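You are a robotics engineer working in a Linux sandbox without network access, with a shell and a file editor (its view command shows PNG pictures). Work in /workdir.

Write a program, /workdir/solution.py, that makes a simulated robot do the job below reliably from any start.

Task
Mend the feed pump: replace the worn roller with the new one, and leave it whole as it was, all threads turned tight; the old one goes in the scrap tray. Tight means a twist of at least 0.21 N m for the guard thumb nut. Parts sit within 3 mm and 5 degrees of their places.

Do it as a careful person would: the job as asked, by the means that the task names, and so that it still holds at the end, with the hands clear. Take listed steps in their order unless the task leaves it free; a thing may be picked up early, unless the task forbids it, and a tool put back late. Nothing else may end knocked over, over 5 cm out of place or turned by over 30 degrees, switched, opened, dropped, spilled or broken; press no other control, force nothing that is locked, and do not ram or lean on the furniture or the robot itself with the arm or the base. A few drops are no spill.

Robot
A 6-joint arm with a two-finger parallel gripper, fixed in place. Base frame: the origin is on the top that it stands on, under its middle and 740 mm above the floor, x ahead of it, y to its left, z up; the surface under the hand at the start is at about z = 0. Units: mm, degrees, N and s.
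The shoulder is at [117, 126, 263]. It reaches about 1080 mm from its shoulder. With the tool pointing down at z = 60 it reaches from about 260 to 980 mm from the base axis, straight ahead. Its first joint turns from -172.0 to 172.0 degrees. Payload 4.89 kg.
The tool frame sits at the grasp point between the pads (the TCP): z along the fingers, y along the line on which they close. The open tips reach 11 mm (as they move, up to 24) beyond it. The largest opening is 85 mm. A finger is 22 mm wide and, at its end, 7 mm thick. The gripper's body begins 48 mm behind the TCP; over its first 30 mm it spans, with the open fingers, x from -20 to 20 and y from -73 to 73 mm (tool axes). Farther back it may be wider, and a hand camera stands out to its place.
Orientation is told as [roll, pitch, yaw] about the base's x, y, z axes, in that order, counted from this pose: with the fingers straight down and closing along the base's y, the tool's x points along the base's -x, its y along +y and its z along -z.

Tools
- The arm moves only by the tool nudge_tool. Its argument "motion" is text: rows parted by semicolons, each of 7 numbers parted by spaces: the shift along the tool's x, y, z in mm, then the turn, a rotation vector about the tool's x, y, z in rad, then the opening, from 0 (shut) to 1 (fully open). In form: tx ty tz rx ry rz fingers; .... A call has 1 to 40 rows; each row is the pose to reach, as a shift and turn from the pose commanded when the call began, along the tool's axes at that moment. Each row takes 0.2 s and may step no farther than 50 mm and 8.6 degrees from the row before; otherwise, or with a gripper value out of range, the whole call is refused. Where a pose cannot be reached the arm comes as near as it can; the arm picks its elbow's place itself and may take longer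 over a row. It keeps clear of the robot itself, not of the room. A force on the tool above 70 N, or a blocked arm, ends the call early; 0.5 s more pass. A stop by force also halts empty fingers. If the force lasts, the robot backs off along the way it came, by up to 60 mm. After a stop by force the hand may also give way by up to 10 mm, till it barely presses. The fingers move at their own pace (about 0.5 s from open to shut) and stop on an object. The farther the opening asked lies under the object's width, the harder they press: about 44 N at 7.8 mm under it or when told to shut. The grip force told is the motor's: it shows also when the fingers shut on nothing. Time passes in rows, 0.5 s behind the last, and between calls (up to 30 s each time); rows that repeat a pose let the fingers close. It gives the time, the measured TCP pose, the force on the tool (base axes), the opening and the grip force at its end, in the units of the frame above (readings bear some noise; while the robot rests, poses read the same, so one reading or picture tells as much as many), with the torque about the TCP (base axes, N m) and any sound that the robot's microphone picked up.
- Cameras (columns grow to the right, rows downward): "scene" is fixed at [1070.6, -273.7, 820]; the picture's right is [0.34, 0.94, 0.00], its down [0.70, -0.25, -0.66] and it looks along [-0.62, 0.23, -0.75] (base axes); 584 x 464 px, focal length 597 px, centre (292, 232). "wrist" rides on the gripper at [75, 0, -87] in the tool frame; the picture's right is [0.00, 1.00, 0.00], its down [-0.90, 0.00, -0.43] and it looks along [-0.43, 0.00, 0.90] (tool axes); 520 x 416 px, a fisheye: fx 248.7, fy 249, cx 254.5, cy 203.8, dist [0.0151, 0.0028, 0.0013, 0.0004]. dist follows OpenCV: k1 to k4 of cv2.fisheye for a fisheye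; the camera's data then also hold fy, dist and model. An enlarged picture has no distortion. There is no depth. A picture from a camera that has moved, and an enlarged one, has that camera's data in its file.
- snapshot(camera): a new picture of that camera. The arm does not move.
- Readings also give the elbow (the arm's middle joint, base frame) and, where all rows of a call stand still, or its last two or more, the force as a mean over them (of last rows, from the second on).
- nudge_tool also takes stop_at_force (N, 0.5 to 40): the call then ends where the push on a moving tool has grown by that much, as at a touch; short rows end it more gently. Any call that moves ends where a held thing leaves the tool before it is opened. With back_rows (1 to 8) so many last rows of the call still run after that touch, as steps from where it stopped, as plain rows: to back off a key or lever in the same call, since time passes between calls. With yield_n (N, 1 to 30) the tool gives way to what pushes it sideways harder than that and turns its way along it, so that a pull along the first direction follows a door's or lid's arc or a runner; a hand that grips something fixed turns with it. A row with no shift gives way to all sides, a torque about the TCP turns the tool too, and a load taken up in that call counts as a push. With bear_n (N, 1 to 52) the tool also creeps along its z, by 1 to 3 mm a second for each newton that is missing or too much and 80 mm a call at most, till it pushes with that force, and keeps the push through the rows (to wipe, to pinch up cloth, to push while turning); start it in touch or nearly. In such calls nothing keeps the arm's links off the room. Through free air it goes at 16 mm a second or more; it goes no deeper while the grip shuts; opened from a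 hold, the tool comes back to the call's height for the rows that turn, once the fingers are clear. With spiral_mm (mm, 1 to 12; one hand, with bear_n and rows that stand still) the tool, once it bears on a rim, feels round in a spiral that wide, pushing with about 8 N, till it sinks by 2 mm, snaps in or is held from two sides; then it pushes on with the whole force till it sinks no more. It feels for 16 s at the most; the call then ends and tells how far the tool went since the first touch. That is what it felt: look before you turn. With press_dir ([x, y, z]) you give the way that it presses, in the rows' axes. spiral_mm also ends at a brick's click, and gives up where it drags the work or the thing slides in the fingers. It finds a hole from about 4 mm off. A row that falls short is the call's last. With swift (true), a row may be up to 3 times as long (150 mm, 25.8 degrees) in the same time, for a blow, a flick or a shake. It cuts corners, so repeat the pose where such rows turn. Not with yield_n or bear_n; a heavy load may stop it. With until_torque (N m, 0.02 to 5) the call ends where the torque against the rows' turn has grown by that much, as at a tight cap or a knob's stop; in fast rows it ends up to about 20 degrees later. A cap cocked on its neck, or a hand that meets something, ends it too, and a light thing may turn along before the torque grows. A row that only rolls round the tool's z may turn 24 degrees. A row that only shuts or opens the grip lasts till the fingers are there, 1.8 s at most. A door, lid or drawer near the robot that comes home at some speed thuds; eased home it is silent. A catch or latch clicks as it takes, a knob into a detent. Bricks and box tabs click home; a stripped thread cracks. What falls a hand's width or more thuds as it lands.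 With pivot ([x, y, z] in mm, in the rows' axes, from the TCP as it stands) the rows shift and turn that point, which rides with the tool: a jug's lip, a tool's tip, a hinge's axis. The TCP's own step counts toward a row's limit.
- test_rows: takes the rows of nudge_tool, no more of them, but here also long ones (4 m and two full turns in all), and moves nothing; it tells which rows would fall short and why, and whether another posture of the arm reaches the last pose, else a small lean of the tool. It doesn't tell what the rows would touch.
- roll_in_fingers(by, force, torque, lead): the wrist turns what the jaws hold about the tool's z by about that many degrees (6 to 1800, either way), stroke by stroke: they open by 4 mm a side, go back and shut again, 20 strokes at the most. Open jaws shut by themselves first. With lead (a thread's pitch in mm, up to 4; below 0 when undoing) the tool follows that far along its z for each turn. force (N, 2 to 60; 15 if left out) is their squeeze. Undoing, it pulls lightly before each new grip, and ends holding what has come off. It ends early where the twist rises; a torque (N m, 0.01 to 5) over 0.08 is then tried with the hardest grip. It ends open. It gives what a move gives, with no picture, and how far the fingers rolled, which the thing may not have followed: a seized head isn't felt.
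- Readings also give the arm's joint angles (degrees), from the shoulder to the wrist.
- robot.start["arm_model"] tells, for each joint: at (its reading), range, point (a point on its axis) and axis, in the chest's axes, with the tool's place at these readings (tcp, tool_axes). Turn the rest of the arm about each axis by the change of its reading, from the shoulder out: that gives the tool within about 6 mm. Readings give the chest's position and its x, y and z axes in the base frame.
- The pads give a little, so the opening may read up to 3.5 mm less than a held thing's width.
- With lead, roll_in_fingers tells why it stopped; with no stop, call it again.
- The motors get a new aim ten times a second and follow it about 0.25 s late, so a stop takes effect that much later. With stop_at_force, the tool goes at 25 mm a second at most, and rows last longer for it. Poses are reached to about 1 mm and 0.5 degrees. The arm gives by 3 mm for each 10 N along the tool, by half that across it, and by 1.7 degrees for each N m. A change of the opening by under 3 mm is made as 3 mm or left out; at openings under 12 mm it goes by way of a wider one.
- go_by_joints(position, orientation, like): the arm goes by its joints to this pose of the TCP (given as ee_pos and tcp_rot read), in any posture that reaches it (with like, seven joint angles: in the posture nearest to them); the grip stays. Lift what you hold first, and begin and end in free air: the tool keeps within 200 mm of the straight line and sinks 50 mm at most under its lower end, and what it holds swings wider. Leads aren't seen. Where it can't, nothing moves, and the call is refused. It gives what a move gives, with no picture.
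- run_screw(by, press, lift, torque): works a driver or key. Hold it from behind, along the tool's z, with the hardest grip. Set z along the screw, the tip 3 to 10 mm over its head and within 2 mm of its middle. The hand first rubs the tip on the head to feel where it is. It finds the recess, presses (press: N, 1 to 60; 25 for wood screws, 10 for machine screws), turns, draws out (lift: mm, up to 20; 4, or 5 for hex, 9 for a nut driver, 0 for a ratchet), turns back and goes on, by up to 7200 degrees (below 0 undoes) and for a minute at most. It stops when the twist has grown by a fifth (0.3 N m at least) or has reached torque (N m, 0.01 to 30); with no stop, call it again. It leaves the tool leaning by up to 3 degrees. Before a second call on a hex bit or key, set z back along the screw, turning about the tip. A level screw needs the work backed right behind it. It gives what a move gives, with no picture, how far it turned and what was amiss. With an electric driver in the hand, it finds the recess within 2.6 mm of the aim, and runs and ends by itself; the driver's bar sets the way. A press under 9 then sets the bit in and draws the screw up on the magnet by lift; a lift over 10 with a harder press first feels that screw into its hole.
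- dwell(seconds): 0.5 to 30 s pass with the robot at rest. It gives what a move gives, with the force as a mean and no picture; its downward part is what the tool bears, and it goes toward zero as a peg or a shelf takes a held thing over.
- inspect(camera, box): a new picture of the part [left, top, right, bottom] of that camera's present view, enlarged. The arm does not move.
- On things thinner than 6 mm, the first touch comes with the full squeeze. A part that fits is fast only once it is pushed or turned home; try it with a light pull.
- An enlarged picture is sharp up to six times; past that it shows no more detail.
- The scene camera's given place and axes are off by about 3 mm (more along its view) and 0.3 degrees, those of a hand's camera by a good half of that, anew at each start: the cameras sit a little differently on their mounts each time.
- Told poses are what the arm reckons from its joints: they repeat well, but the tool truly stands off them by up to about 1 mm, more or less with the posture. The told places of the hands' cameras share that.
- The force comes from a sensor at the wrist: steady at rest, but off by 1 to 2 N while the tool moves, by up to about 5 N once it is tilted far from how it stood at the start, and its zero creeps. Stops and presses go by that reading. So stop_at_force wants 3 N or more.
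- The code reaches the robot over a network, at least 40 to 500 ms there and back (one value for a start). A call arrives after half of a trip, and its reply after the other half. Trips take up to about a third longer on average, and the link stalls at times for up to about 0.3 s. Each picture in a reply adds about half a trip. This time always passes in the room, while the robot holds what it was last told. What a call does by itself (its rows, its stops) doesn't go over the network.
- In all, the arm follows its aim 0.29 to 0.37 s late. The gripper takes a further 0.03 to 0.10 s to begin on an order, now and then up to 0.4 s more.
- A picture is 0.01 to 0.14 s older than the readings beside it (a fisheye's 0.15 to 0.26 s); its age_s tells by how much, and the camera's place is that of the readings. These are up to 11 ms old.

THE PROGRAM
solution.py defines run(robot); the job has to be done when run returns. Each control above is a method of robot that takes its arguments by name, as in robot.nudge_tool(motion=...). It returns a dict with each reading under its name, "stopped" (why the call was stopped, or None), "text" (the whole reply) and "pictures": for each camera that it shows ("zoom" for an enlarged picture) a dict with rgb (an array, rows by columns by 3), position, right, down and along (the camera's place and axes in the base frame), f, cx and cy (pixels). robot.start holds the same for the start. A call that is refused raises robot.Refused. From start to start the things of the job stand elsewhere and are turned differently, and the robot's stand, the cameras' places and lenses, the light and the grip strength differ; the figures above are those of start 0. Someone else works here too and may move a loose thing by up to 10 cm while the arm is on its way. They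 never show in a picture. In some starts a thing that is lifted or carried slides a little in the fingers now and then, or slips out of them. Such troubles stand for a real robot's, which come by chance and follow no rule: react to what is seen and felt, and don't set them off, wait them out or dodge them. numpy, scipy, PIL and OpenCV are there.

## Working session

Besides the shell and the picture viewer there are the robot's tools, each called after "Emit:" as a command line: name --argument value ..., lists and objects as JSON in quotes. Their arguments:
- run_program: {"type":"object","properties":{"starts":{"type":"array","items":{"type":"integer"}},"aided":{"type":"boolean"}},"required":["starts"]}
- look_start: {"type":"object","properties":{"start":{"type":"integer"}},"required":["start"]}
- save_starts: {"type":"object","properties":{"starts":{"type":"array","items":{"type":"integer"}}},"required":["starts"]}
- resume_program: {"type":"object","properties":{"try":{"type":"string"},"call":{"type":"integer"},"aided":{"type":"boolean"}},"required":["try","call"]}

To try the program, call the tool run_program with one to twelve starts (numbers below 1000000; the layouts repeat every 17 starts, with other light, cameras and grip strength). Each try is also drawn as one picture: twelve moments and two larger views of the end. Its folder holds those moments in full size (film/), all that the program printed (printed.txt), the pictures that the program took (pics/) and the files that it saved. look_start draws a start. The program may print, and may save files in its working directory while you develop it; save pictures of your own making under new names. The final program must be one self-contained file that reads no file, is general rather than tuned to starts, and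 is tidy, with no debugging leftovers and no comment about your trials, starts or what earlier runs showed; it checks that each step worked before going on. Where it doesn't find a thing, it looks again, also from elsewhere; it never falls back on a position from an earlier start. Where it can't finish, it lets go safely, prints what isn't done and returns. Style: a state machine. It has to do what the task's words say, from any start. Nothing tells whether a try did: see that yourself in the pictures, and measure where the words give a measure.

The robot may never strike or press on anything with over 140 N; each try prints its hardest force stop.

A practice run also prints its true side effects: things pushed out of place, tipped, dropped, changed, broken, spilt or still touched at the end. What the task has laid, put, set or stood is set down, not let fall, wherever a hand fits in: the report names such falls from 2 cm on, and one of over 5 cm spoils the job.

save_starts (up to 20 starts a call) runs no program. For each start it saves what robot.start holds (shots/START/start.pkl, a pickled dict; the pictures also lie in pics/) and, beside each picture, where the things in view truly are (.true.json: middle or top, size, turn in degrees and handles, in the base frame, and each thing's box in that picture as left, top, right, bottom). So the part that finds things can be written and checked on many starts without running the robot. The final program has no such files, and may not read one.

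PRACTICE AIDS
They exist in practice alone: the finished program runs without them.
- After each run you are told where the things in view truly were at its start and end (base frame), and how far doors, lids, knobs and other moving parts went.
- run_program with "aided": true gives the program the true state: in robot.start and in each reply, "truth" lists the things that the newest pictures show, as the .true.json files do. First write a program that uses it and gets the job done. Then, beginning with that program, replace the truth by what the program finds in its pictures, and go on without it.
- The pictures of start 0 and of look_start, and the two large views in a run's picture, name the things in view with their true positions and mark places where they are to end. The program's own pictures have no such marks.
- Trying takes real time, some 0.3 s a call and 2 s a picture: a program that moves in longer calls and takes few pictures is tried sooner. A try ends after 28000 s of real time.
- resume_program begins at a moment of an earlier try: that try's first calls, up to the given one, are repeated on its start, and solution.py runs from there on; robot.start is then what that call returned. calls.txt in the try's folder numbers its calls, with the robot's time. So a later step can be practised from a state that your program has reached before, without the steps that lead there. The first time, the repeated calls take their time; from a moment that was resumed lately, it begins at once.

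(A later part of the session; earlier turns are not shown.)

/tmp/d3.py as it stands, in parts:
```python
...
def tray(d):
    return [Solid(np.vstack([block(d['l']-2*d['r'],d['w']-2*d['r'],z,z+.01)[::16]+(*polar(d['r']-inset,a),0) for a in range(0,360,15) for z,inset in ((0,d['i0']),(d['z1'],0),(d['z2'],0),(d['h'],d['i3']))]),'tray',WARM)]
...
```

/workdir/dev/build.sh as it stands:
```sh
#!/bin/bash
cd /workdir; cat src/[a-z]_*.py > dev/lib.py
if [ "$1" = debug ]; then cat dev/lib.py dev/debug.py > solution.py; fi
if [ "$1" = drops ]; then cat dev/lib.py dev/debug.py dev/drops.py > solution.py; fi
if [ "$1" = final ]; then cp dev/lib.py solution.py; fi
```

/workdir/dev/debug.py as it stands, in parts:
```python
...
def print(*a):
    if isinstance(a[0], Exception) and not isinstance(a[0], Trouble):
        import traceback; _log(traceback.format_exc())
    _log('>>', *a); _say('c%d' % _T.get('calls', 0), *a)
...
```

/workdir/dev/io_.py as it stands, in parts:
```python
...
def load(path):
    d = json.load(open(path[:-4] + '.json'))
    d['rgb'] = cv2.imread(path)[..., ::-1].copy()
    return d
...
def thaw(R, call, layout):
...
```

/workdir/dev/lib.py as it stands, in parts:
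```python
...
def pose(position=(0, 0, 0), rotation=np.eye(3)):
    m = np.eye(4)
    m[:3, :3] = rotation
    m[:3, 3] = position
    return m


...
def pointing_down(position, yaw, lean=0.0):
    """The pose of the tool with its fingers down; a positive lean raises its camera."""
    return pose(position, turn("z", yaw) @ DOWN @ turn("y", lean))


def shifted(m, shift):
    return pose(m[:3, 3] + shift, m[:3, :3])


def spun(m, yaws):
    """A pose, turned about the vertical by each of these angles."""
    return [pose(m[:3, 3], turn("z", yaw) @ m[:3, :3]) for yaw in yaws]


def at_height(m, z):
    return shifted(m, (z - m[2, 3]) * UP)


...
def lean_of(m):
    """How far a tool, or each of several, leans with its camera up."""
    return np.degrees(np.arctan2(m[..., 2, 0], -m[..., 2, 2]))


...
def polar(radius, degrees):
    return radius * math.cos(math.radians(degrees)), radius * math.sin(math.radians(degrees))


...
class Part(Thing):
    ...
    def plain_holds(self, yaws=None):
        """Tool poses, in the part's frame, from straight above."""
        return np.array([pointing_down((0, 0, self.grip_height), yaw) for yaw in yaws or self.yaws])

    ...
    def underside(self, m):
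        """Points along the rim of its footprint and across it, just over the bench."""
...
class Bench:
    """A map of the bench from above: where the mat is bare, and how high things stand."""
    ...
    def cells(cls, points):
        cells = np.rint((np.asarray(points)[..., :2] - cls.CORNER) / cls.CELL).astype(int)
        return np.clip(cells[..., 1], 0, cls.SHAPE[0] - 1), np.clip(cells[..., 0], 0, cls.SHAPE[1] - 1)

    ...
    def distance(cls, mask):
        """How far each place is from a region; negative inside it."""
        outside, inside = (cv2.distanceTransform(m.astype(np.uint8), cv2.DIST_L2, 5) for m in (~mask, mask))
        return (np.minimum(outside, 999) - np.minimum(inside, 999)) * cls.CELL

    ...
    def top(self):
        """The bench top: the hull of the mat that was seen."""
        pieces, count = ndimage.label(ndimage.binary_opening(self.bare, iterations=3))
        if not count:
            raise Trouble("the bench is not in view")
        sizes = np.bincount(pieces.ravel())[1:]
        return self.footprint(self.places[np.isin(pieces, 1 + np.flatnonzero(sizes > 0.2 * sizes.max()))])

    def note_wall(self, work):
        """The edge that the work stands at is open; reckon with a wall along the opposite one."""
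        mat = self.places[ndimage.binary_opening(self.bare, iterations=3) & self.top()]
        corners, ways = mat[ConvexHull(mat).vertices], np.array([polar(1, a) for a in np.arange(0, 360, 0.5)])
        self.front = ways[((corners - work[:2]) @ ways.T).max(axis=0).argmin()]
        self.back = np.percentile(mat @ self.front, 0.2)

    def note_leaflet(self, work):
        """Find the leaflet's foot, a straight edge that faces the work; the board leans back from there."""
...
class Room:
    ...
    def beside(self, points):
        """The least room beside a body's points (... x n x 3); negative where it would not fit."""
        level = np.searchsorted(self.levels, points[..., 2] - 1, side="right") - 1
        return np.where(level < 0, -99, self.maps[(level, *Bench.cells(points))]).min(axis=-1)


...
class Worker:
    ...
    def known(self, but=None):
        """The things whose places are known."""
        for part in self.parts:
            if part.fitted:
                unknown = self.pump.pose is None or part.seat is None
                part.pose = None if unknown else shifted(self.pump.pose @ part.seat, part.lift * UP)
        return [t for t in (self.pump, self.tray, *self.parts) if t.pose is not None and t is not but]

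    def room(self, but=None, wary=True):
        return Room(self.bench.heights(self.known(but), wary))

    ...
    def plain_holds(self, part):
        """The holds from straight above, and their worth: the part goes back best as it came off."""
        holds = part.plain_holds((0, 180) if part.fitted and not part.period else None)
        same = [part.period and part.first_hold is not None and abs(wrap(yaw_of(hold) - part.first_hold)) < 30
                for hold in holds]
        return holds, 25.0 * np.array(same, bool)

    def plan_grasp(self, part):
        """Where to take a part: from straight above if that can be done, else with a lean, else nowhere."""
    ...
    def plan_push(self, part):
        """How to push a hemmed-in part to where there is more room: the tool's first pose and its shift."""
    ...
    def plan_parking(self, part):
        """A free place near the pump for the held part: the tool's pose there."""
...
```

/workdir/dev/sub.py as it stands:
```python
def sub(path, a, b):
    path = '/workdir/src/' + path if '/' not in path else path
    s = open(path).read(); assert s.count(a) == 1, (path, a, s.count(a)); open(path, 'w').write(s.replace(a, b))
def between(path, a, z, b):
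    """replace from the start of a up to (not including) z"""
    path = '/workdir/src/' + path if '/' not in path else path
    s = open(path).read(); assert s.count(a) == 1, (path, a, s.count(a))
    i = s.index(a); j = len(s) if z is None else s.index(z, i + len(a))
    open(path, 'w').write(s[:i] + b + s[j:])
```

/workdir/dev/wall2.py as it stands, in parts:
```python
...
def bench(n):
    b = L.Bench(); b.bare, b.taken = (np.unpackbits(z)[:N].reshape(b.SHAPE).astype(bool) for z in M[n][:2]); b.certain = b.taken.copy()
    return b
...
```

```bash
cd /workdir; grep -v "fit#" runs/059_start3130/log.txt | cut -c1-170 | sed -n 8,45p; nproc; cd dev; cat > moved.py <<'E'
import os; os.environ['OMP_NUM_THREADS'] = os.environ['OPENBLAS_NUM_THREADS'] = '1'
import sys, numpy as np, pickle
from io_ import *
from multiprocessing import Pool
cv2.setNumThreads(1)
runs = ['013_start0','013_start1','014_start2','013_start3','014_start4','013_start5','014_start6','014_start7','014_start8','014_start9','014_start10','014_start11','015_start29','015_start30','015_start31','015_start32','015_start33']
class R_:
    def __init__(s, d): s.dbg = pickle.load(open(d + '/dbg.pkl', 'rb'))
def opened(r):
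    R = R_('../runs/' + r); n = int(r.split('start')[1]) % 17
    call = next(c for c, (name, z) in sorted(R.dbg['saves'].items()) if z['in_hand'] is not None and z['part'] == 'thumb nut 1')
    job = thaw(R, call, n); job.bench.note_wall(job.pump.pose[:3, 3]); job.bench.note_leaflet(job.pump.pose[:3, 3])
    for part in [*job.nuts, job.guard, job.spider]:
        job.known(); seat = job.pump.pose @ part.seat
        hold = part.plain_holds()[0]; job.arm.aim = L.shifted(seat @ hold, 20 * L.UP)
        part.fitted, part.pose, job.part, job.in_hand = False, None, part, np.linalg.inv(hold)
        part.pose = L.at_height(job.plan_parking(part) @ job.in_hand, 0); job.in_hand = None
    job.worn.fitted, job.worn.pose = False, L.shifted(job.tray.pose, 4 * L.UP)
    job.arm.aim = L.pointing_down((*job.pump.pose[:2, 3], 380), 0)
    return n, job
def one(r):
    n, job = opened(r); rng = np.random.default_rng(n); out = []; slope = job.bench.slope
    edge = L.Bench.distance(~job.bench.top())
    for part in [*job.nuts, job.guard, job.spider, job.new]:
        home = part.pose; job.part = part; room = job.room(part, wary=False); k = 0
        for _ in range(200):
            if k >= 10: break
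            m = L.spun(L.shifted(home, (*L.polar(rng.uniform(30, 100), rng.uniform(0, 360)), 0)), [rng.uniform(-30, 30)])[0]
            body = part.underside(m)
            if room.beside(body) < 5 or edge[L.Bench.cells(body)].min() < 5: continue
            k += 1; part.pose = m; how = ''
            for step in range(4):
                g = job.plan_grasp(part)
                if g is not None: how += 'plain' if abs(L.lean_of(g)) < 1 else 'lean'; break
                try: tool, shift = job.plan_push(part)
                except L.Trouble: how += 'STUCK'; break
                how += 'push%d ' % np.linalg.norm(shift); part.pose = L.shifted(part.pose, shift * (1 - 8 / np.linalg.norm(shift)))
            out.append((n, part.name, m, how))
        part.pose = home
    return out
if __name__ == '__main__':
    with Pool(int(sys.argv[1])) as p: res = sum(p.map(one, runs, 1), [])
    pickle.dump(res, open('moved.pkl', 'wb'))
    from collections import Counter
    print(Counter((name[:5], how) for n, name, m, how in res))
    for n, name, m, how in res:
        if 'push' in how or 'STUCK' in how: print(n, name, m[:2, 3].round(), how)
E
time timeout 550 python3 moved.py $(nproc)
```

```text
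    c14 t386 n7  p[570.3, -151.5, 199.7] r[-0.3, 0.0, 168.9] F[0.3, 0.0, -0.6] Tz -0.01 w85.2 j6 160 
STATE find_again new roller c15 cpu 2
    c17 t392 n17  p[666.5, -23.1, 380.1] r[0.2, 0.2, -4.4] F[0.5, 0.2, -0.1] Tz 0.01 w85.2 j6 -11 
    c26 t406 n3  p[624.5, -30.8, 300.5] r[0.2, 0.1, 3.2] F[0.1, 0.1, -0.5] Tz 0.01 w85.2 j6 -20 
    c28 t409 n7  p[624.4, -31.1, 299.9] r[0.1, 0.2, -87.0] F[0.7, 0.2, -0.5] Tz -0.01 w85.2 j6 70 
    c30 t413 n7  p[624.5, -31.2, 300.3] r[0.0, 0.1, -176.8] F[0.6, -0.3, -0.1] Tz 0.00 w85.2 j6 160 
STATE fetch new roller c31 cpu 12
    c33 t422 n14  p[624.0, -29.8, 191.9] r[0.2, -0.1, 40.9] F[0.3, -0.7, -1.0] Tz 0.02 w34.3 j6 -58 
    c36 t426 n7  p[620.5, -32.9, 58.5] r[0.0, -12.0, 40.9] F[-0.4, -0.2, 1.1] Tz -0.01 w34.3 j6 -62 
    c37 t428 n2  p[621.2, -33.7, 58.6] r[0.0, -12.0, 40.9] F[0.0, 0.4, 0.7] Tz -0.01 w34.3 j6 -62 
    c38 t430 n2  p[620.2, -34.2, 58.7] r[0.0, -12.0, 40.9] F[0.1, 0.8, 0.5] Tz -0.01 w34.3 j6 -62 
    c39 t432 n6 {'stop_at_force': 6} p[625.0, -29.4, 29.6] r[0.0, -12.0, 40.9] F[0.1, -0.7, 0.2] Tz 0.01 w34.3 j6 -62 
    c40 t433 n1  p[625.0, -29.4, 29.5] r[0.0, -12.0, 40.9] F[-0.1, -0.5, 0.5] Tz 0.00 w19.6 j6 -62 
STATE park new roller c40 cpu 12
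    c42 t438 n9  p[702.8, -64.3, 192.4] r[0.1, -12.5, 60.0] F[-0.2, 0.7, 0.3] Tz -0.02 w19.6 j6 -82 
    c44 t441 n4  p[703.1, -63.8, 70.1] r[-0.2, -12.1, 60.1] F[0.7, 0.6, 0.8] Tz 0.03 w19.6 j6 -82 
    c46 t444 n2  p[703.6, -64.1, 40.8] r[-0.2, -12.1, 60.1] F[0.0, -0.3, 0.7] Tz 0.02 w19.6 j6 -82 
    c47 t446 n7 {'stop_at_force': 4} p[703.2, -63.8, 29.3] r[-0.2, -12.1, 60.1] F[0.9, 0.7, 1.1] Tz 0.02 w19.6 j6 -82 stopped in row 7: FORCE; LINE
    c48 t448 n1  p[703.2, -63.8, 29.2] r[-0.2, -12.1, 60.1] F[0.4, 0.1, 0.4] Tz 0.03 w32.5 j6 -82 
    c49 t449 n2  p[703.4, -64.1, 59.2] r[-0.2, -12.1, 60.1] F[0.6, 0.1, 0.3] Tz 0.00 w32.5 j6 -82 
STATE fetch new roller c49 cpu 14
    c51 t453 n7  p[702.4, -65.5, 192.4] r[-0.1, 0.1, 60.0] F[0.3, -0.8, 0.0] Tz -0.03 w32.5 j6 -78 
    c54 t457 n6  p[702.8, -65.0, 55.4] r[-0.1, 0.0, 60.0] F[0.7, 0.8, 0.3] Tz 0.02 w32.5 j6 -78 
    c56 t459 n2  p[702.9, -65.1, 55.7] r[-0.1, 0.0, 60.0] F[0.7, 0.7, 0.3] Tz 0.02 w32.5 j6 -78 
    c57 t461 n2  p[701.8, -65.8, 55.5] r[-0.1, 0.0, 60.0] F[0.6, 1.0, -0.2] Tz 0.02 w32.5 j6 -78 
    c58 t463 n4 {'stop_at_force': 6} p[702.2, -65.7, 38.1] r[-0.1, 0.0, 60.0] F[0.2, -0.1, -0.5] Tz 0.00 w32.5 j6 -78 
    c59 t465 n1  p[702.2, -65.6, 38.1] r[-0.1, 0.0, 60.0] F[0.4, -0.1, -0.4] Tz 0.00 w19.6 j6 -78 
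STATE slip_on new roller c59 cpu 14
    c61 t469 n11  p[590.7, -144.8, 191.7] r[0.0, 0.1, 20.6] F[1.0, -0.1, -1.2] Tz -0.01 w19.6 j6 -50 
    c63 t471 n2  p[591.2, -144.7, 145.6] r[0.0, 0.1, 20.7] F[0.6, 0.7, -0.7] Tz 0.01 w19.6 j6 -50 
    c66 t475 n2  p[590.9, -145.3, 135.6] r[0.0, 0.1, 20.7] F[1.1, 0.8, -0.1] Tz 0.00 w19.6 j6 -50 
    c67 t477 n14 {'stop_at_force': 5} p[590.7, -145.2, 130.1] r[0.0, 0.1, 20.7] F[0.0, -0.3, 0.2] Tz 0.00 w19.6 j6 -50 stopped in row 4: FORCE; LINE
    c69 t479 n12 {'stop_at_force': 9} p[590.7, -145.2, 129.8] r[0.0, 0.1, 20.7] F[0.4, 0.5, -0.3] Tz -0.01 w19.6 j6 -50 stopped in row 3: FORCE; LINE
    c71 t482 n2 {'stop_at_force': 15} p[590.6, -145.1, 136.5] r[0.0, 0.1, 20.7] F[0.2, -0.2, -1.2] Tz -0.02 w19.6 j6 -50 
    c74 t486 n2  p[590.7, -145.2, 135.6] r[0.0, 0.1, 20.7] F[1.0, 0.1, -0.2] Tz -0.02 w19.6 j6 -50 
    c75 t490 n14 {'stop_at_force': 5} p[590.3, -145.2, 101.4] r[0.0, 0.1, 20.7] F[0.6, 0.1, -0.7] Tz -0.01 w19.6 j6 -50 stopped in row 14: FORCE; LINE
    c77 t493 n3 {'stop_at_force': 9} p[590.4, -145.0, 98.2] r[0.0, 0.1, 20.7] F[0.7, 0.4, -0.3] Tz 0.01 w19.6 j6 -50 stopped in row 3: FORCE; LINE
    c78 t494 n1  p[590.4, -145.0, 98.1] r[0.0, 0.1, 20.7] F[1.5, 0.5, -0.4] Tz 0.01 w32.5 j6 -50 
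2
Counter({('thumb', 'plain'): 274, ('guard', 'plain'): 163, ('spide', 'plain'): 142, ('new r', 'plain'): 107, ('thumb', 'lean'): 66, ('new r', 'lean'): 62, ('spide', 'lean'): 28, ('guard', 'lean'): 6, ('new r', 'push18 push18 STUCK'): 1, ('guard', 'push18 push18 push18 push18 '): 1})
2 new roller [276.  36.] push18 push18 STUCK
16 guard [383. -98.] push18 push18 push18 push18 
real	4m16.270s
user	7m0.809s
sys	0m5.272s
```

```bash
cd /workdir; dev/build.sh final; python3 dev/lint.py; awk 'length>120' solution.py; cp solution.py keep/v027.py; rm -rf keep/src027; cp -r src keep/src027; diff keep/v026.py solution.py; md5sum solution.py
```

```text
672a673
>     LEAFLET_WIDTH, LEAFLET_SLOPE = 420.0, 1.45
680a682
>         self.slope = np.full(self.SHAPE, self.TALL)  # how high a big thing can be at each place
732a735,749
>     def note_leaflet(self, work):
>         """Find the leaflet's foot, a straight edge that faces the work; the board leans back from there."""
>         tall = self.heights([]) == self.TALL
>         for outline in cv2.findContours(tall.astype(np.uint8), cv2.RETR_EXTERNAL, cv2.CHAIN_APPROX_SIMPLE)[0]:
>             corners = self.CORNER + self.CELL * cv2.approxPolyDP(outline, 4, True)[:, 0]
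>             for a, b in zip(corners, np.roll(corners, -1, axis=0)):
>                 to_foot = np.linalg.inv(flat(*(a + b) / 2, 0, bearing(a - b)))
>                 aside, behind, _ = apply(to_foot, work)
>                 if abs(math.dist(a, b) - self.LEAFLET_WIDTH) < 30 and abs(aside) < -2.5 * behind and behind > -450:
>                     aside, behind = np.moveaxis(self.places @ to_foot[:2, :2].T + to_foot[:2, 3], 2, 0)
>                     board = (np.abs(aside) < self.LEAFLET_WIDTH / 2 + 20) & (behind > -18)
>                     behind = np.maximum(behind - behind[board & tall].min() + 9, 1)
>                     steps = 25 * np.ceil(self.LEAFLET_SLOPE * behind / 25)
>                     self.slope = np.where(board, np.minimum(steps, self.TALL), self.TALL)
> 
788c805
<         """How high things stand on the bench. What is unknown counts as tall if big, else as low, if wary."""
---
>         """How high things stand on the bench. If wary, small unknown things count too, and slopes as sheer."""
792c809
<         heights = np.where(big, self.TALL, 30.0 * wary) * strange
---
>         heights = (np.where(big, self.TALL, 30.0) if wary else big * self.slope) * strange
1221a1239,1244
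>     def behind_pump(self, part):
>         """Tell whether the pump's body hides much of a loose part from the hand camera."""
>         back = np.linalg.inv(self.pump.pose)
>         eye, points = apply(back @ self.arm.tool, self.arm.socket), apply(back @ part.pose, part.points)
>         return not part.fitted and DRIVE[0].blocks(eye, points + 3 * UP).mean() > 0.15
> 
1361c1384
<         for wary in (True, False):
---
>         for wary, cost_of_knock in ((True, 1000), (False, 1000), (False, 150))[:2 + bool(part.blocked)]:
1367c1390
<                 grasp = self.roomiest(tools, part.opening, room, worth - 150 * knocks)
---
>                 grasp = self.roomiest(tools, part.opening, room, worth - cost_of_knock * knocks)
1457c1480,1481
<         self.look_again(part, 4)
---
>         if not self.behind_pump(part):
>             self.look_again(part, 4)
1560a1585
>                     self.bench.note_leaflet(self.pump.pose[:3, 3])
cc3c282a71e15481921933f1e92e1033  solution.py
Traceback (most recent call last):
  File "/workdir/dev/lint.py", line 21, in <module>
    attrs={n.attr for n in ast.walk(t) if isinstance(n,ast.Attribute) and isinstance(n.ctx,ast.Store)}|defs|{x.id for c in t.body if isinstance(c,ast.ClassDef) for n in c.body if isinstance(n,ast.Assign) for x in n.targets}
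                                                                                                             ^^^^
AttributeError: 'Tuple' object has no attribute 'id'
```

```bash
cd /workdir/dev; PYTHONPATH=.:$PYTHONPATH python3 - <<'E'
from sub import *
sub('d_things.py','''    LEAFLET_WIDTH, LEAFLET_SLOPE = 420.0, 1.45
''','''    LEAFLET_WIDTH = 420.0
    LEAFLET_SLOPE = 1.45  # how much it rises for each mm behind its foot
''')
E
cd ..; dev/build.sh final; python3 dev/lint.py; awk 'length>120' solution.py; cp solution.py keep/v027.py; rm -rf keep/src027; cp -r src keep/src027; md5sum solution.py
```

```text
7dc5943bef49b4985151fd0a0e744264  solution.py
```

Emit:
run_program --starts '[3131,3132,3133,3134,3135,3136,3137,3138,3139,3140,3141,3142]'

```text
start 3131: the program ran to its end; ended at 591 s after 299 calls; force stops 0; side effects: none; picture: runs/060_start3131/film.png
truly, at the start (base frame, mm): feed pump drive middle [410.0, -203.0, 69.0], turned -4.0 degrees; roller middle [411.0, -182.0, 73.0], turned -4.0 degrees; roller middle [391.0, -212.0, 73.0], turned -4.0 degrees; roller middle [548.0, -118.0, 13.0], turned 121.0 degrees; rotor spider middle [410.0, -197.0, 97.0], turned -4.0 degrees; rotor guard middle [410.0, -203.0, 125.0], turned -4.0 degrees; guard thumb nut middle [344.0, -198.0, 128.0], turned -4.0 degrees; guard thumb nut middle [476.0, -207.0, 128.0], turned -4.0 degrees; worn roller middle [427.0, -214.0, 73.0], turned -4.0 degrees; scrap tray inside top [754.0, -127.0, 4.0], turned -18.0 degrees
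truly, at the end (base frame, mm): feed pump drive middle [410.0, -202.0, 69.0], turned -4.0 degrees; roller middle [411.0, -181.0, 73.0], turned -4.0 degrees; roller middle [391.0, -212.0, 73.0], turned -4.0 degrees; roller middle [427.0, -214.0, 73.0], turned 77.0 degrees; rotor spider middle [410.0, -197.0, 97.0], turned -4.0 degrees; rotor guard middle [411.0, -203.0, 124.0], turned -4.0 degrees; guard thumb nut middle [344.0, -198.0, 128.0], turned 143.0 degrees; guard thumb nut middle [476.0, -207.0, 128.0], turned -45.0 degrees; worn roller middle [753.0, -128.0, 17.0], turned 19.0 degrees; scrap tray inside top [754.0, -127.0, 4.0], turned -18.0 degrees; scrap tray middle [754.0, -127.0, 15.0], turned -18.0 degrees; feed pump leaflet middle [565.0, 177.0, 133.0], turned 21.0 degrees
the guard is not where it was
the thumb nut 1 is tight: 0.42 N m
the thumb nut 2 is tight: 0.49 N m
The pump is mended.

start 3132: the program ran to its end; ended at 585 s after 307 calls; force stops 0; side effects: none; picture: runs/060_start3132/film.png
truly, at the start (base frame, mm): feed pump drive middle [472.0, -157.0, 69.0], turned 8.0 degrees; roller middle [469.0, -136.0, 73.0], turned 8.0 degrees; roller middle [456.0, -170.0, 73.0], turned 8.0 degrees; roller middle [273.0, -120.0, 13.0], turned -9.0 degrees; rotor spider middle [471.0, -152.0, 97.0], turned 8.0 degrees; rotor guard middle [472.0, -157.0, 125.0], turned 8.0 degrees; guard thumb nut middle [407.0, -166.0, 128.0], turned 8.0 degrees; guard thumb nut middle [538.0, -149.0, 128.0], turned 8.0 degrees; worn roller middle [492.0, -165.0, 73.0], turned 8.0 degrees; scrap tray inside top [735.0, -202.0, 4.0], turned -32.0 degrees
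truly, at the end (base frame, mm): feed pump drive middle [472.0, -157.0, 69.0], turned 7.0 degrees; roller middle [469.0, -136.0, 73.0], turned 7.0 degrees; roller middle [455.0, -170.0, 73.0], turned 7.0 degrees; roller middle [491.0, -165.0, 73.0], turned 12.0 degrees; rotor spider middle [471.0, -152.0, 97.0], turned 7.0 degrees; rotor guard middle [473.0, -157.0, 124.0], turned 7.0 degrees; guard thumb nut middle [406.0, -165.0, 128.0], turned 88.0 degrees; guard thumb nut middle [537.0, -149.0, 128.0], turned -101.0 degrees; worn roller middle [735.0, -203.0, 17.0], turned 12.0 degrees; scrap tray inside top [735.0, -202.0, 4.0], turned -32.0 degrees; scrap tray middle [735.0, -202.0, 15.0], turned -32.0 degrees; feed pump leaflet middle [667.0, 117.0, 133.0], turned -14.0 degrees
the thumb nut 1 is tight: 0.52 N m
the thumb nut 2 is tight: 0.42 N m
The pump is mended.

start 3133: the program ran to its end; ended at 540 s after 267 calls; force stops 0; side effects: none; picture: runs/060_start3133/film.png
truly, at the start (base frame, mm): feed pump drive middle [520.0, -151.0, 69.0], turned -48.0 degrees; roller middle [535.0, -137.0, 73.0], turned -48.0 degrees; roller middle [500.0, -144.0, 73.0], turned -48.0 degrees; roller middle [324.0, -273.0, 13.0], turned 86.0 degrees; rotor spider middle [524.0, -147.0, 97.0], turned -48.0 degrees; rotor guard middle [520.0, -151.0, 125.0], turned -48.0 degrees; guard thumb nut middle [475.0, -102.0, 128.0], turned -48.0 degrees; guard thumb nut middle [564.0, -200.0, 128.0], turned -48.0 degrees; worn roller middle [524.0, -171.0, 73.0], turned -48.0 degrees; scrap tray inside top [773.0, -50.0, 4.0], turned 19.0 degrees
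truly, at the end (base frame, mm): feed pump drive middle [519.0, -151.0, 69.0], turned -47.0 degrees; roller middle [535.0, -137.0, 73.0], turned -47.0 degrees; roller middle [499.0, -144.0, 73.0], turned -48.0 degrees; roller middle [524.0, -171.0, 73.0], turned 114.0 degrees; rotor spider middle [523.0, -147.0, 97.0], turned -48.0 degrees; rotor guard middle [519.0, -151.0, 124.0], turned -48.0 degrees; guard thumb nut middle [475.0, -102.0, 128.0], turned -165.0 degrees; guard thumb nut middle [564.0, -199.0, 128.0], turned 78.0 degrees; worn roller middle [773.0, -50.0, 17.0], turned -27.0 degrees; scrap tray inside top [773.0, -50.0, 4.0], turned 19.0 degrees; scrap tray middle [773.0, -50.0, 15.0], turned 19.0 degrees; feed pump leaflet middle [571.0, 193.0, 133.0], turned 4.0 degrees
the thumb nut 1 is tight: 0.60 N m
the thumb nut 2 is tight: 0.40 N m
The pump is mended.

start 3134: the program ran to its end; ended at 527 s after 263 calls; force stops 0; side effects: none; picture: runs/060_start3134/film.png
truly, at the start (base frame, mm): feed pump drive middle [508.0, -343.0, 69.0], turned -31.0 degrees; roller middle [519.0, -325.0, 73.0], turned -31.0 degrees; roller middle [487.0, -342.0, 73.0], turned -31.0 degrees; roller middle [346.0, -367.0, 13.0], turned 90.0 degrees; rotor spider middle [511.0, -338.0, 97.0], turned -31.0 degrees; rotor guard middle [508.0, -343.0, 125.0], turned -31.0 degrees; guard thumb nut middle [452.0, -308.0, 128.0], turned -31.0 degrees; guard thumb nut middle [565.0, -377.0, 128.0], turned -31.0 degrees; worn roller middle [518.0, -361.0, 73.0], turned -31.0 degrees; scrap tray inside top [650.0, -536.0, 4.0], turned -75.0 degrees
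truly, at the end (base frame, mm): feed pump drive middle [508.0, -342.0, 69.0], turned -31.0 degrees; roller middle [519.0, -324.0, 73.0], turned -31.0 degrees; roller middle [487.0, -342.0, 73.0], turned -31.0 degrees; roller middle [519.0, -361.0, 73.0], turned 28.0 degrees; rotor spider middle [511.0, -338.0, 97.0], turned -31.0 degrees; rotor guard middle [509.0, -342.0, 124.0], turned -31.0 degrees; guard thumb nut middle [452.0, -308.0, 128.0], turned 74.0 degrees; guard thumb nut middle [565.0, -377.0, 128.0], turned -148.0 degrees; worn roller middle [650.0, -537.0, 17.0], turned -39.0 degrees; scrap tray inside top [650.0, -536.0, 4.0], turned -75.0 degrees; scrap tray middle [650.0, -536.0, 15.0], turned -75.0 degrees; feed pump leaflet middle [730.0, -178.0, 133.0], turned -60.0 degrees
the thumb nut 1 is tight: 0.41 N m
the thumb nut 2 is tight: 0.42 N m
The pump is mended.

start 3135: the program ran to its end; ended at 481 s after 262 calls; force stops 0; side effects: none; picture: runs/060_start3135/film.png
truly, at the start (base frame, mm): feed pump drive middle [588.0, -188.0, 69.0], turned 46.0 degrees; roller middle [573.0, -173.0, 73.0], turned 46.0 degrees; roller middle [583.0, -208.0, 73.0], turned 46.0 degrees; roller middle [314.0, -175.0, 13.0], turned 67.0 degrees; rotor spider middle [584.0, -184.0, 97.0], turned 46.0 degrees; rotor guard middle [588.0, -188.0, 125.0], turned 46.0 degrees; guard thumb nut middle [542.0, -235.0, 128.0], turned 46.0 degrees; guard thumb nut middle [634.0, -141.0, 128.0], turned 46.0 degrees; worn roller middle [608.0, -182.0, 73.0], turned 46.0 degrees; scrap tray inside top [847.0, -154.0, 4.0], turned 0.0 degrees
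truly, at the end (base frame, mm): feed pump drive middle [588.0, -188.0, 69.0], turned 46.0 degrees; roller middle [573.0, -173.0, 73.0], turned 46.0 degrees; roller middle [582.0, -208.0, 73.0], turned 46.0 degrees; roller middle [608.0, -182.0, 73.0], turned 98.0 degrees; rotor spider middle [584.0, -184.0, 97.0], turned 46.0 degrees; rotor guard middle [588.0, -188.0, 124.0], turned 46.0 degrees; guard thumb nut middle [542.0, -235.0, 128.0], turned -173.0 degrees; guard thumb nut middle [634.0, -140.0, 128.0], turned -17.0 degrees; worn roller middle [846.0, -155.0, 17.0], turned 57.0 degrees; scrap tray inside top [847.0, -154.0, 4.0], turned 0.0 degrees; scrap tray middle [847.0, -154.0, 15.0], turned 0.0 degrees; feed pump leaflet middle [594.0, 106.0, 133.0], turned -10.0 degrees
the thumb nut 1 is tight: 0.43 N m
the thumb nut 2 is tight: 0.44 N m
The pump is mended.

start 3136: the program ran to its end; ended at 518 s after 283 calls; force stops 0; side effects: none; picture: runs/060_start3136/film.png
truly, at the start (base frame, mm): feed pump drive middle [608.0, -243.0, 69.0], turned -3.0 degrees; roller middle [609.0, -222.0, 73.0], turned -3.0 degrees; roller middle [589.0, -252.0, 73.0], turned -3.0 degrees; roller middle [247.0, -315.0, 13.0], turned -167.0 degrees; rotor spider middle [608.0, -238.0, 97.0], turned -3.0 degrees; rotor guard middle [608.0, -243.0, 125.0], turned -3.0 degrees; guard thumb nut middle [542.0, -239.0, 128.0], turned -3.0 degrees; guard thumb nut middle [674.0, -247.0, 128.0], turned -3.0 degrees; worn roller middle [625.0, -255.0, 73.0], turned -3.0 degrees; scrap tray inside top [877.0, -256.0, 4.0], turned -35.0 degrees; feed pump leaflet middle [641.0, 81.0, 133.0], turned -21.0 degrees
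truly, at the end (base frame, mm): feed pump drive middle [608.0, -243.0, 69.0], turned -4.0 degrees; roller middle [609.0, -222.0, 73.0], turned -4.0 degrees; roller middle [589.0, -252.0, 73.0], turned -4.0 degrees; roller middle [625.0, -255.0, 73.0], turned 44.0 degrees; rotor spider middle [608.0, -238.0, 97.0], turned -3.0 degrees; rotor guard middle [609.0, -243.0, 124.0], turned -4.0 degrees; guard thumb nut middle [542.0, -239.0, 128.0], turned 180.0 degrees; guard thumb nut middle [674.0, -247.0, 128.0], turned 111.0 degrees; worn roller middle [877.0, -256.0, 17.0], turned 8.0 degrees; scrap tray inside top [877.0, -256.0, 4.0], turned -35.0 degrees; scrap tray middle [877.0, -256.0, 15.0], turned -35.0 degrees; feed pump leaflet middle [641.0, 81.0, 133.0], turned -21.0 degrees
the new roller is not where it was
the thumb nut 1 is tight: 0.55 N m
the thumb nut 2 is tight: 0.41 N m
The pump is mended.

start 3137: the program ran to its end; ended at 553 s after 266 calls; force stops 0; side effects: none; picture: runs/060_start3137/film.png
truly, at the start (base frame, mm): feed pump drive middle [484.0, -169.0, 69.0], turned 7.0 degrees; roller middle [481.0, -148.0, 73.0], turned 7.0 degrees; roller middle [467.0, -181.0, 73.0], turned 7.0 degrees; roller middle [270.0, -231.0, 13.0], turned -55.0 degrees; rotor spider middle [483.0, -163.0, 97.0], turned 7.0 degrees; rotor guard middle [484.0, -169.0, 125.0], turned 7.0 degrees; guard thumb nut middle [419.0, -177.0, 128.0], turned 7.0 degrees; guard thumb nut middle [550.0, -160.0, 128.0], turned 7.0 degrees; worn roller middle [503.0, -177.0, 73.0], turned 7.0 degrees; scrap tray inside top [729.0, -180.0, 4.0], turned -39.0 degrees; feed pump leaflet middle [465.0, 113.0, 133.0], turned 17.0 degrees
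truly, at the end (base frame, mm): feed pump drive middle [484.0, -168.0, 69.0], turned 7.0 degrees; roller middle [481.0, -147.0, 73.0], turned 7.0 degrees; roller middle [467.0, -181.0, 73.0], turned 7.0 degrees; roller middle [503.0, -176.0, 73.0], turned 43.0 degrees; rotor spider middle [483.0, -163.0, 97.0], turned 7.0 degrees; rotor guard middle [484.0, -169.0, 124.0], turned 7.0 degrees; guard thumb nut middle [418.0, -176.0, 128.0], turned -157.0 degrees; guard thumb nut middle [549.0, -160.0, 128.0], turned 148.0 degrees; worn roller middle [729.0, -180.0, 17.0], turned 20.0 degrees; scrap tray inside top [729.0, -180.0, 4.0], turned -39.0 degrees; scrap tray middle [729.0, -180.0, 15.0], turned -39.0 degrees; feed pump leaflet middle [469.0, 112.0, 133.0], turned 18.0 degrees
the thumb nut 1 is tight: 0.44 N m
the thumb nut 2 is tight: 0.56 N m
The pump is mended.

start 3138: the program ran to its end; ended at 535 s after 289 calls; force stops 0; side effects: none; picture: runs/060_start3138/film.png
truly, at the start (base frame, mm): feed pump drive middle [350.0, -388.0, 69.0], turned -36.0 degrees; roller middle [363.0, -371.0, 73.0], turned -36.0 degrees; roller middle [330.0, -386.0, 73.0], turned -36.0 degrees; roller middle [356.0, -226.0, 13.0], turned -95.0 degrees; rotor spider middle [353.0, -384.0, 97.0], turned -36.0 degrees; rotor guard middle [350.0, -388.0, 125.0], turned -36.0 degrees; guard thumb nut middle [297.0, -350.0, 128.0], turned -36.0 degrees; guard thumb nut middle [404.0, -426.0, 128.0], turned -36.0 degrees; worn roller middle [359.0, -407.0, 73.0], turned -36.0 degrees; scrap tray inside top [511.0, -533.0, 4.0], turned -78.0 degrees
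truly, at the end (base frame, mm): feed pump drive middle [350.0, -388.0, 69.0], turned -36.0 degrees; roller middle [363.0, -371.0, 73.0], turned -36.0 degrees; roller middle [329.0, -386.0, 73.0], turned -36.0 degrees; roller middle [359.0, -407.0, 73.0], turned -179.0 degrees; rotor spider middle [354.0, -384.0, 97.0], turned -36.0 degrees; rotor guard middle [351.0, -388.0, 124.0], turned -36.0 degrees; guard thumb nut middle [297.0, -349.0, 128.0], turned -176.0 degrees; guard thumb nut middle [404.0, -426.0, 128.0], turned -86.0 degrees; worn roller middle [511.0, -533.0, 17.0], turned -40.0 degrees; scrap tray inside top [511.0, -533.0, 4.0], turned -78.0 degrees; scrap tray middle [511.0, -533.0, 15.0], turned -78.0 degrees
the thumb nut 1 is tight: 0.40 N m
the thumb nut 2 is tight: 0.43 N m
The pump is mended.

start 3139: the program ran to its end; ended at 526 s after 283 calls; force stops 0; side effects: none; picture: runs/060_start3139/film.png
truly, at the start (base frame, mm): feed pump drive middle [547.0, -63.0, 69.0], turned -50.0 degrees; roller middle [563.0, -50.0, 73.0], turned -50.0 degrees; roller middle [527.0, -56.0, 73.0], turned -50.0 degrees; roller middle [318.0, -130.0, 13.0], turned 69.0 degrees; rotor spider middle [551.0, -60.0, 97.0], turned -50.0 degrees; rotor guard middle [547.0, -63.0, 125.0], turned -50.0 degrees; guard thumb nut middle [505.0, -13.0, 128.0], turned -50.0 degrees; guard thumb nut middle [590.0, -114.0, 128.0], turned -50.0 degrees; worn roller middle [551.0, -84.0, 73.0], turned -50.0 degrees; scrap tray inside top [781.0, -23.0, 4.0], turned -27.0 degrees
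truly, at the end (base frame, mm): feed pump drive middle [547.0, -63.0, 69.0], turned -50.0 degrees; roller middle [563.0, -50.0, 73.0], turned -50.0 degrees; roller middle [527.0, -56.0, 73.0], turned -50.0 degrees; roller middle [550.0, -84.0, 73.0], turned 170.0 degrees; rotor spider middle [551.0, -60.0, 97.0], turned -50.0 degrees; rotor guard middle [547.0, -63.0, 124.0], turned -50.0 degrees; guard thumb nut middle [504.0, -13.0, 128.0], turned 18.0 degrees; guard thumb nut middle [590.0, -114.0, 128.0], turned 54.0 degrees; worn roller middle [781.0, -23.0, 17.0], turned -43.0 degrees; scrap tray inside top [781.0, -23.0, 4.0], turned -27.0 degrees; scrap tray middle [781.0, -23.0, 15.0], turned -27.0 degrees; feed pump leaflet middle [582.0, 255.0, 133.0], turned 15.0 degrees
the thumb nut 1 is tight: 0.41 N m
the thumb nut 2 is tight: 0.45 N m
The pump is mended.

start 3140: the program ran to its end; ended at 525 s after 299 calls; force stops 0; side effects: none; picture: runs/060_start3140/film.png
truly, at the start (base frame, mm): feed pump drive middle [605.0, -157.0, 69.0], turned -24.0 degrees; roller middle [613.0, -138.0, 73.0], turned -24.0 degrees; roller middle [584.0, -159.0, 73.0], turned -24.0 degrees; roller middle [455.0, -158.0, 13.0], turned 104.0 degrees; rotor spider middle [607.0, -152.0, 97.0], turned -24.0 degrees; rotor guard middle [605.0, -157.0, 125.0], turned -24.0 degrees; guard thumb nut middle [545.0, -129.0, 128.0], turned -24.0 degrees; guard thumb nut middle [665.0, -184.0, 128.0], turned -24.0 degrees; worn roller middle [617.0, -174.0, 73.0], turned -24.0 degrees; scrap tray inside top [858.0, -171.0, 4.0], turned -1.0 degrees; feed pump leaflet middle [586.0, 125.0, 133.0], turned 18.0 degrees
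truly, at the end (base frame, mm): feed pump drive middle [604.0, -157.0, 69.0], turned -24.0 degrees; roller middle [613.0, -138.0, 73.0], turned -24.0 degrees; roller middle [583.0, -159.0, 73.0], turned -24.0 degrees; roller middle [617.0, -174.0, 73.0], turned 57.0 degrees; rotor spider middle [607.0, -152.0, 97.0], turned -24.0 degrees; rotor guard middle [604.0, -157.0, 124.0], turned -24.0 degrees; guard thumb nut middle [544.0, -130.0, 128.0], turned -134.0 degrees; guard thumb nut middle [665.0, -184.0, 128.0], turned -53.0 degrees; worn roller middle [858.0, -172.0, 17.0], turned -25.0 degrees; scrap tray inside top [858.0, -171.0, 4.0], turned -1.0 degrees; scrap tray middle [858.0, -171.0, 15.0], turned -1.0 degrees; feed pump leaflet middle [586.0, 125.0, 133.0], turned 18.0 degrees
the thumb nut 1 is tight: 0.40 N m
the thumb nut 2 is tight: 0.43 N m
The pump is mended.

start 3141: the program ran to its end; ended at 543 s after 298 calls; force stops 0; side effects: none; picture: runs/060_start3141/film.png
truly, at the start (base frame, mm): feed pump drive middle [552.0, -83.0, 69.0], turned 11.0 degrees; roller middle [548.0, -63.0, 73.0], turned 11.0 degrees; roller middle [536.0, -97.0, 73.0], turned 11.0 degrees; roller middle [320.0, 70.0, 13.0], turned -166.0 degrees; rotor spider middle [551.0, -78.0, 97.0], turned 11.0 degrees; rotor guard middle [552.0, -83.0, 125.0], turned 11.0 degrees; guard thumb nut middle [487.0, -96.0, 128.0], turned 11.0 degrees; guard thumb nut middle [616.0, -71.0, 128.0], turned 11.0 degrees; worn roller middle [571.0, -90.0, 73.0], turned 11.0 degrees; scrap tray inside top [747.0, -180.0, 4.0], turned 3.0 degrees
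truly, at the end (base frame, mm): feed pump drive middle [551.0, -83.0, 69.0], turned 11.0 degrees; roller middle [547.0, -62.0, 73.0], turned 11.0 degrees; roller middle [535.0, -97.0, 73.0], turned 11.0 degrees; roller middle [571.0, -90.0, 73.0], turned -154.0 degrees; rotor spider middle [550.0, -78.0, 97.0], turned 11.0 degrees; rotor guard middle [552.0, -83.0, 124.0], turned 11.0 degrees; guard thumb nut middle [487.0, -95.0, 128.0], turned 172.0 degrees; guard thumb nut middle [616.0, -71.0, 128.0], turned 2.0 degrees; worn roller middle [748.0, -180.0, 17.0], turned 1.0 degrees; scrap tray inside top [747.0, -180.0, 4.0], turned 3.0 degrees; scrap tray middle [747.0, -180.0, 15.0], turned 3.0 degrees
the thumb nut 1 is tight: 0.41 N m
the thumb nut 2 is tight: 0.42 N m
The pump is mended.

start 3142: the program ran to its end; ended at 544 s after 283 calls; force stops 0; side effects: none; picture: runs/060_start3142/film.png
truly, at the start (base frame, mm): feed pump drive middle [437.0, -54.0, 69.0], turned -6.0 degrees; roller middle [439.0, -33.0, 73.0], turned -6.0 degrees; roller middle [418.0, -62.0, 73.0], turned -6.0 degrees; roller middle [470.0, 68.0, 13.0], turned 108.0 degrees; rotor spider middle [438.0, -49.0, 97.0], turned -6.0 degrees; rotor guard middle [437.0, -54.0, 125.0], turned -6.0 degrees; guard thumb nut middle [371.0, -47.0, 128.0], turned -6.0 degrees; guard thumb nut middle [503.0, -60.0, 128.0], turned -6.0 degrees; worn roller middle [454.0, -66.0, 73.0], turned -6.0 degrees; scrap tray inside top [676.0, -106.0, 4.0], turned -37.0 degrees; scrap tray middle [676.0, -106.0, 15.0], turned -37.0 degrees; feed pump leaflet middle [539.0, 251.0, 133.0], turned -5.0 degrees
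truly, at the end (base frame, mm): feed pump drive middle [437.0, -54.0, 69.0], turned -6.0 degrees; roller middle [439.0, -33.0, 73.0], turned -6.0 degrees; roller middle [418.0, -62.0, 73.0], turned -6.0 degrees; roller middle [454.0, -66.0, 73.0], turned -4.0 degrees; rotor spider middle [437.0, -48.0, 97.0], turned -6.0 degrees; rotor guard middle [437.0, -54.0, 124.0], turned -6.0 degrees; guard thumb nut middle [371.0, -47.0, 128.0], turned -145.0 degrees; guard thumb nut middle [502.0, -60.0, 128.0], turned -19.0 degrees; worn roller middle [677.0, -106.0, 17.0], turned 7.0 degrees; scrap tray inside top [676.0, -106.0, 4.0], turned -37.0 degrees; scrap tray middle [676.0, -106.0, 15.0], turned -37.0 degrees; feed pump leaflet middle [539.0, 251.0, 133.0], turned -5.0 degrees
the guard is not where it was
the thumb nut 1 is tight: 0.44 N m
the thumb nut 2 is tight: 0.46 N m
The pump is mended.
```

```bash
cd /workdir; python3 - <<'E'
import cv2, glob, numpy as np
tiles=[]
for s in range(3131,3143):
    f=sorted(glob.glob('runs/060_start%d/film/*.png'%s))[-1]
    i=cv2.imread(f)[:, 68:572].copy()
    cv2.putText(i,'%d %s'%(s,f.split('_')[-1][:-4]),(6,22),0,0.7,(0,255,255),2)
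    tiles.append(i)
cv2.imwrite('/tmp/ends.png',np.vstack([np.hstack(tiles[k:k+4]) for k in range(0,12,4)]))
E
md5sum solution.py keep/v027.py; grep -n "open(\|pickle\|import " solution.py
```

```text
7dc5943bef49b4985151fd0a0e744264  solution.py
7dc5943bef49b4985151fd0a0e744264  keep/v027.py
6:import copy
7:import math
8:from collections import Counter
9:from itertools import cycle, product
11:import cv2
12:import numpy as np
13:from scipy import ndimage
14:from scipy.spatial import ConvexHull
15:from scipy.spatial.transform import Rotation
```

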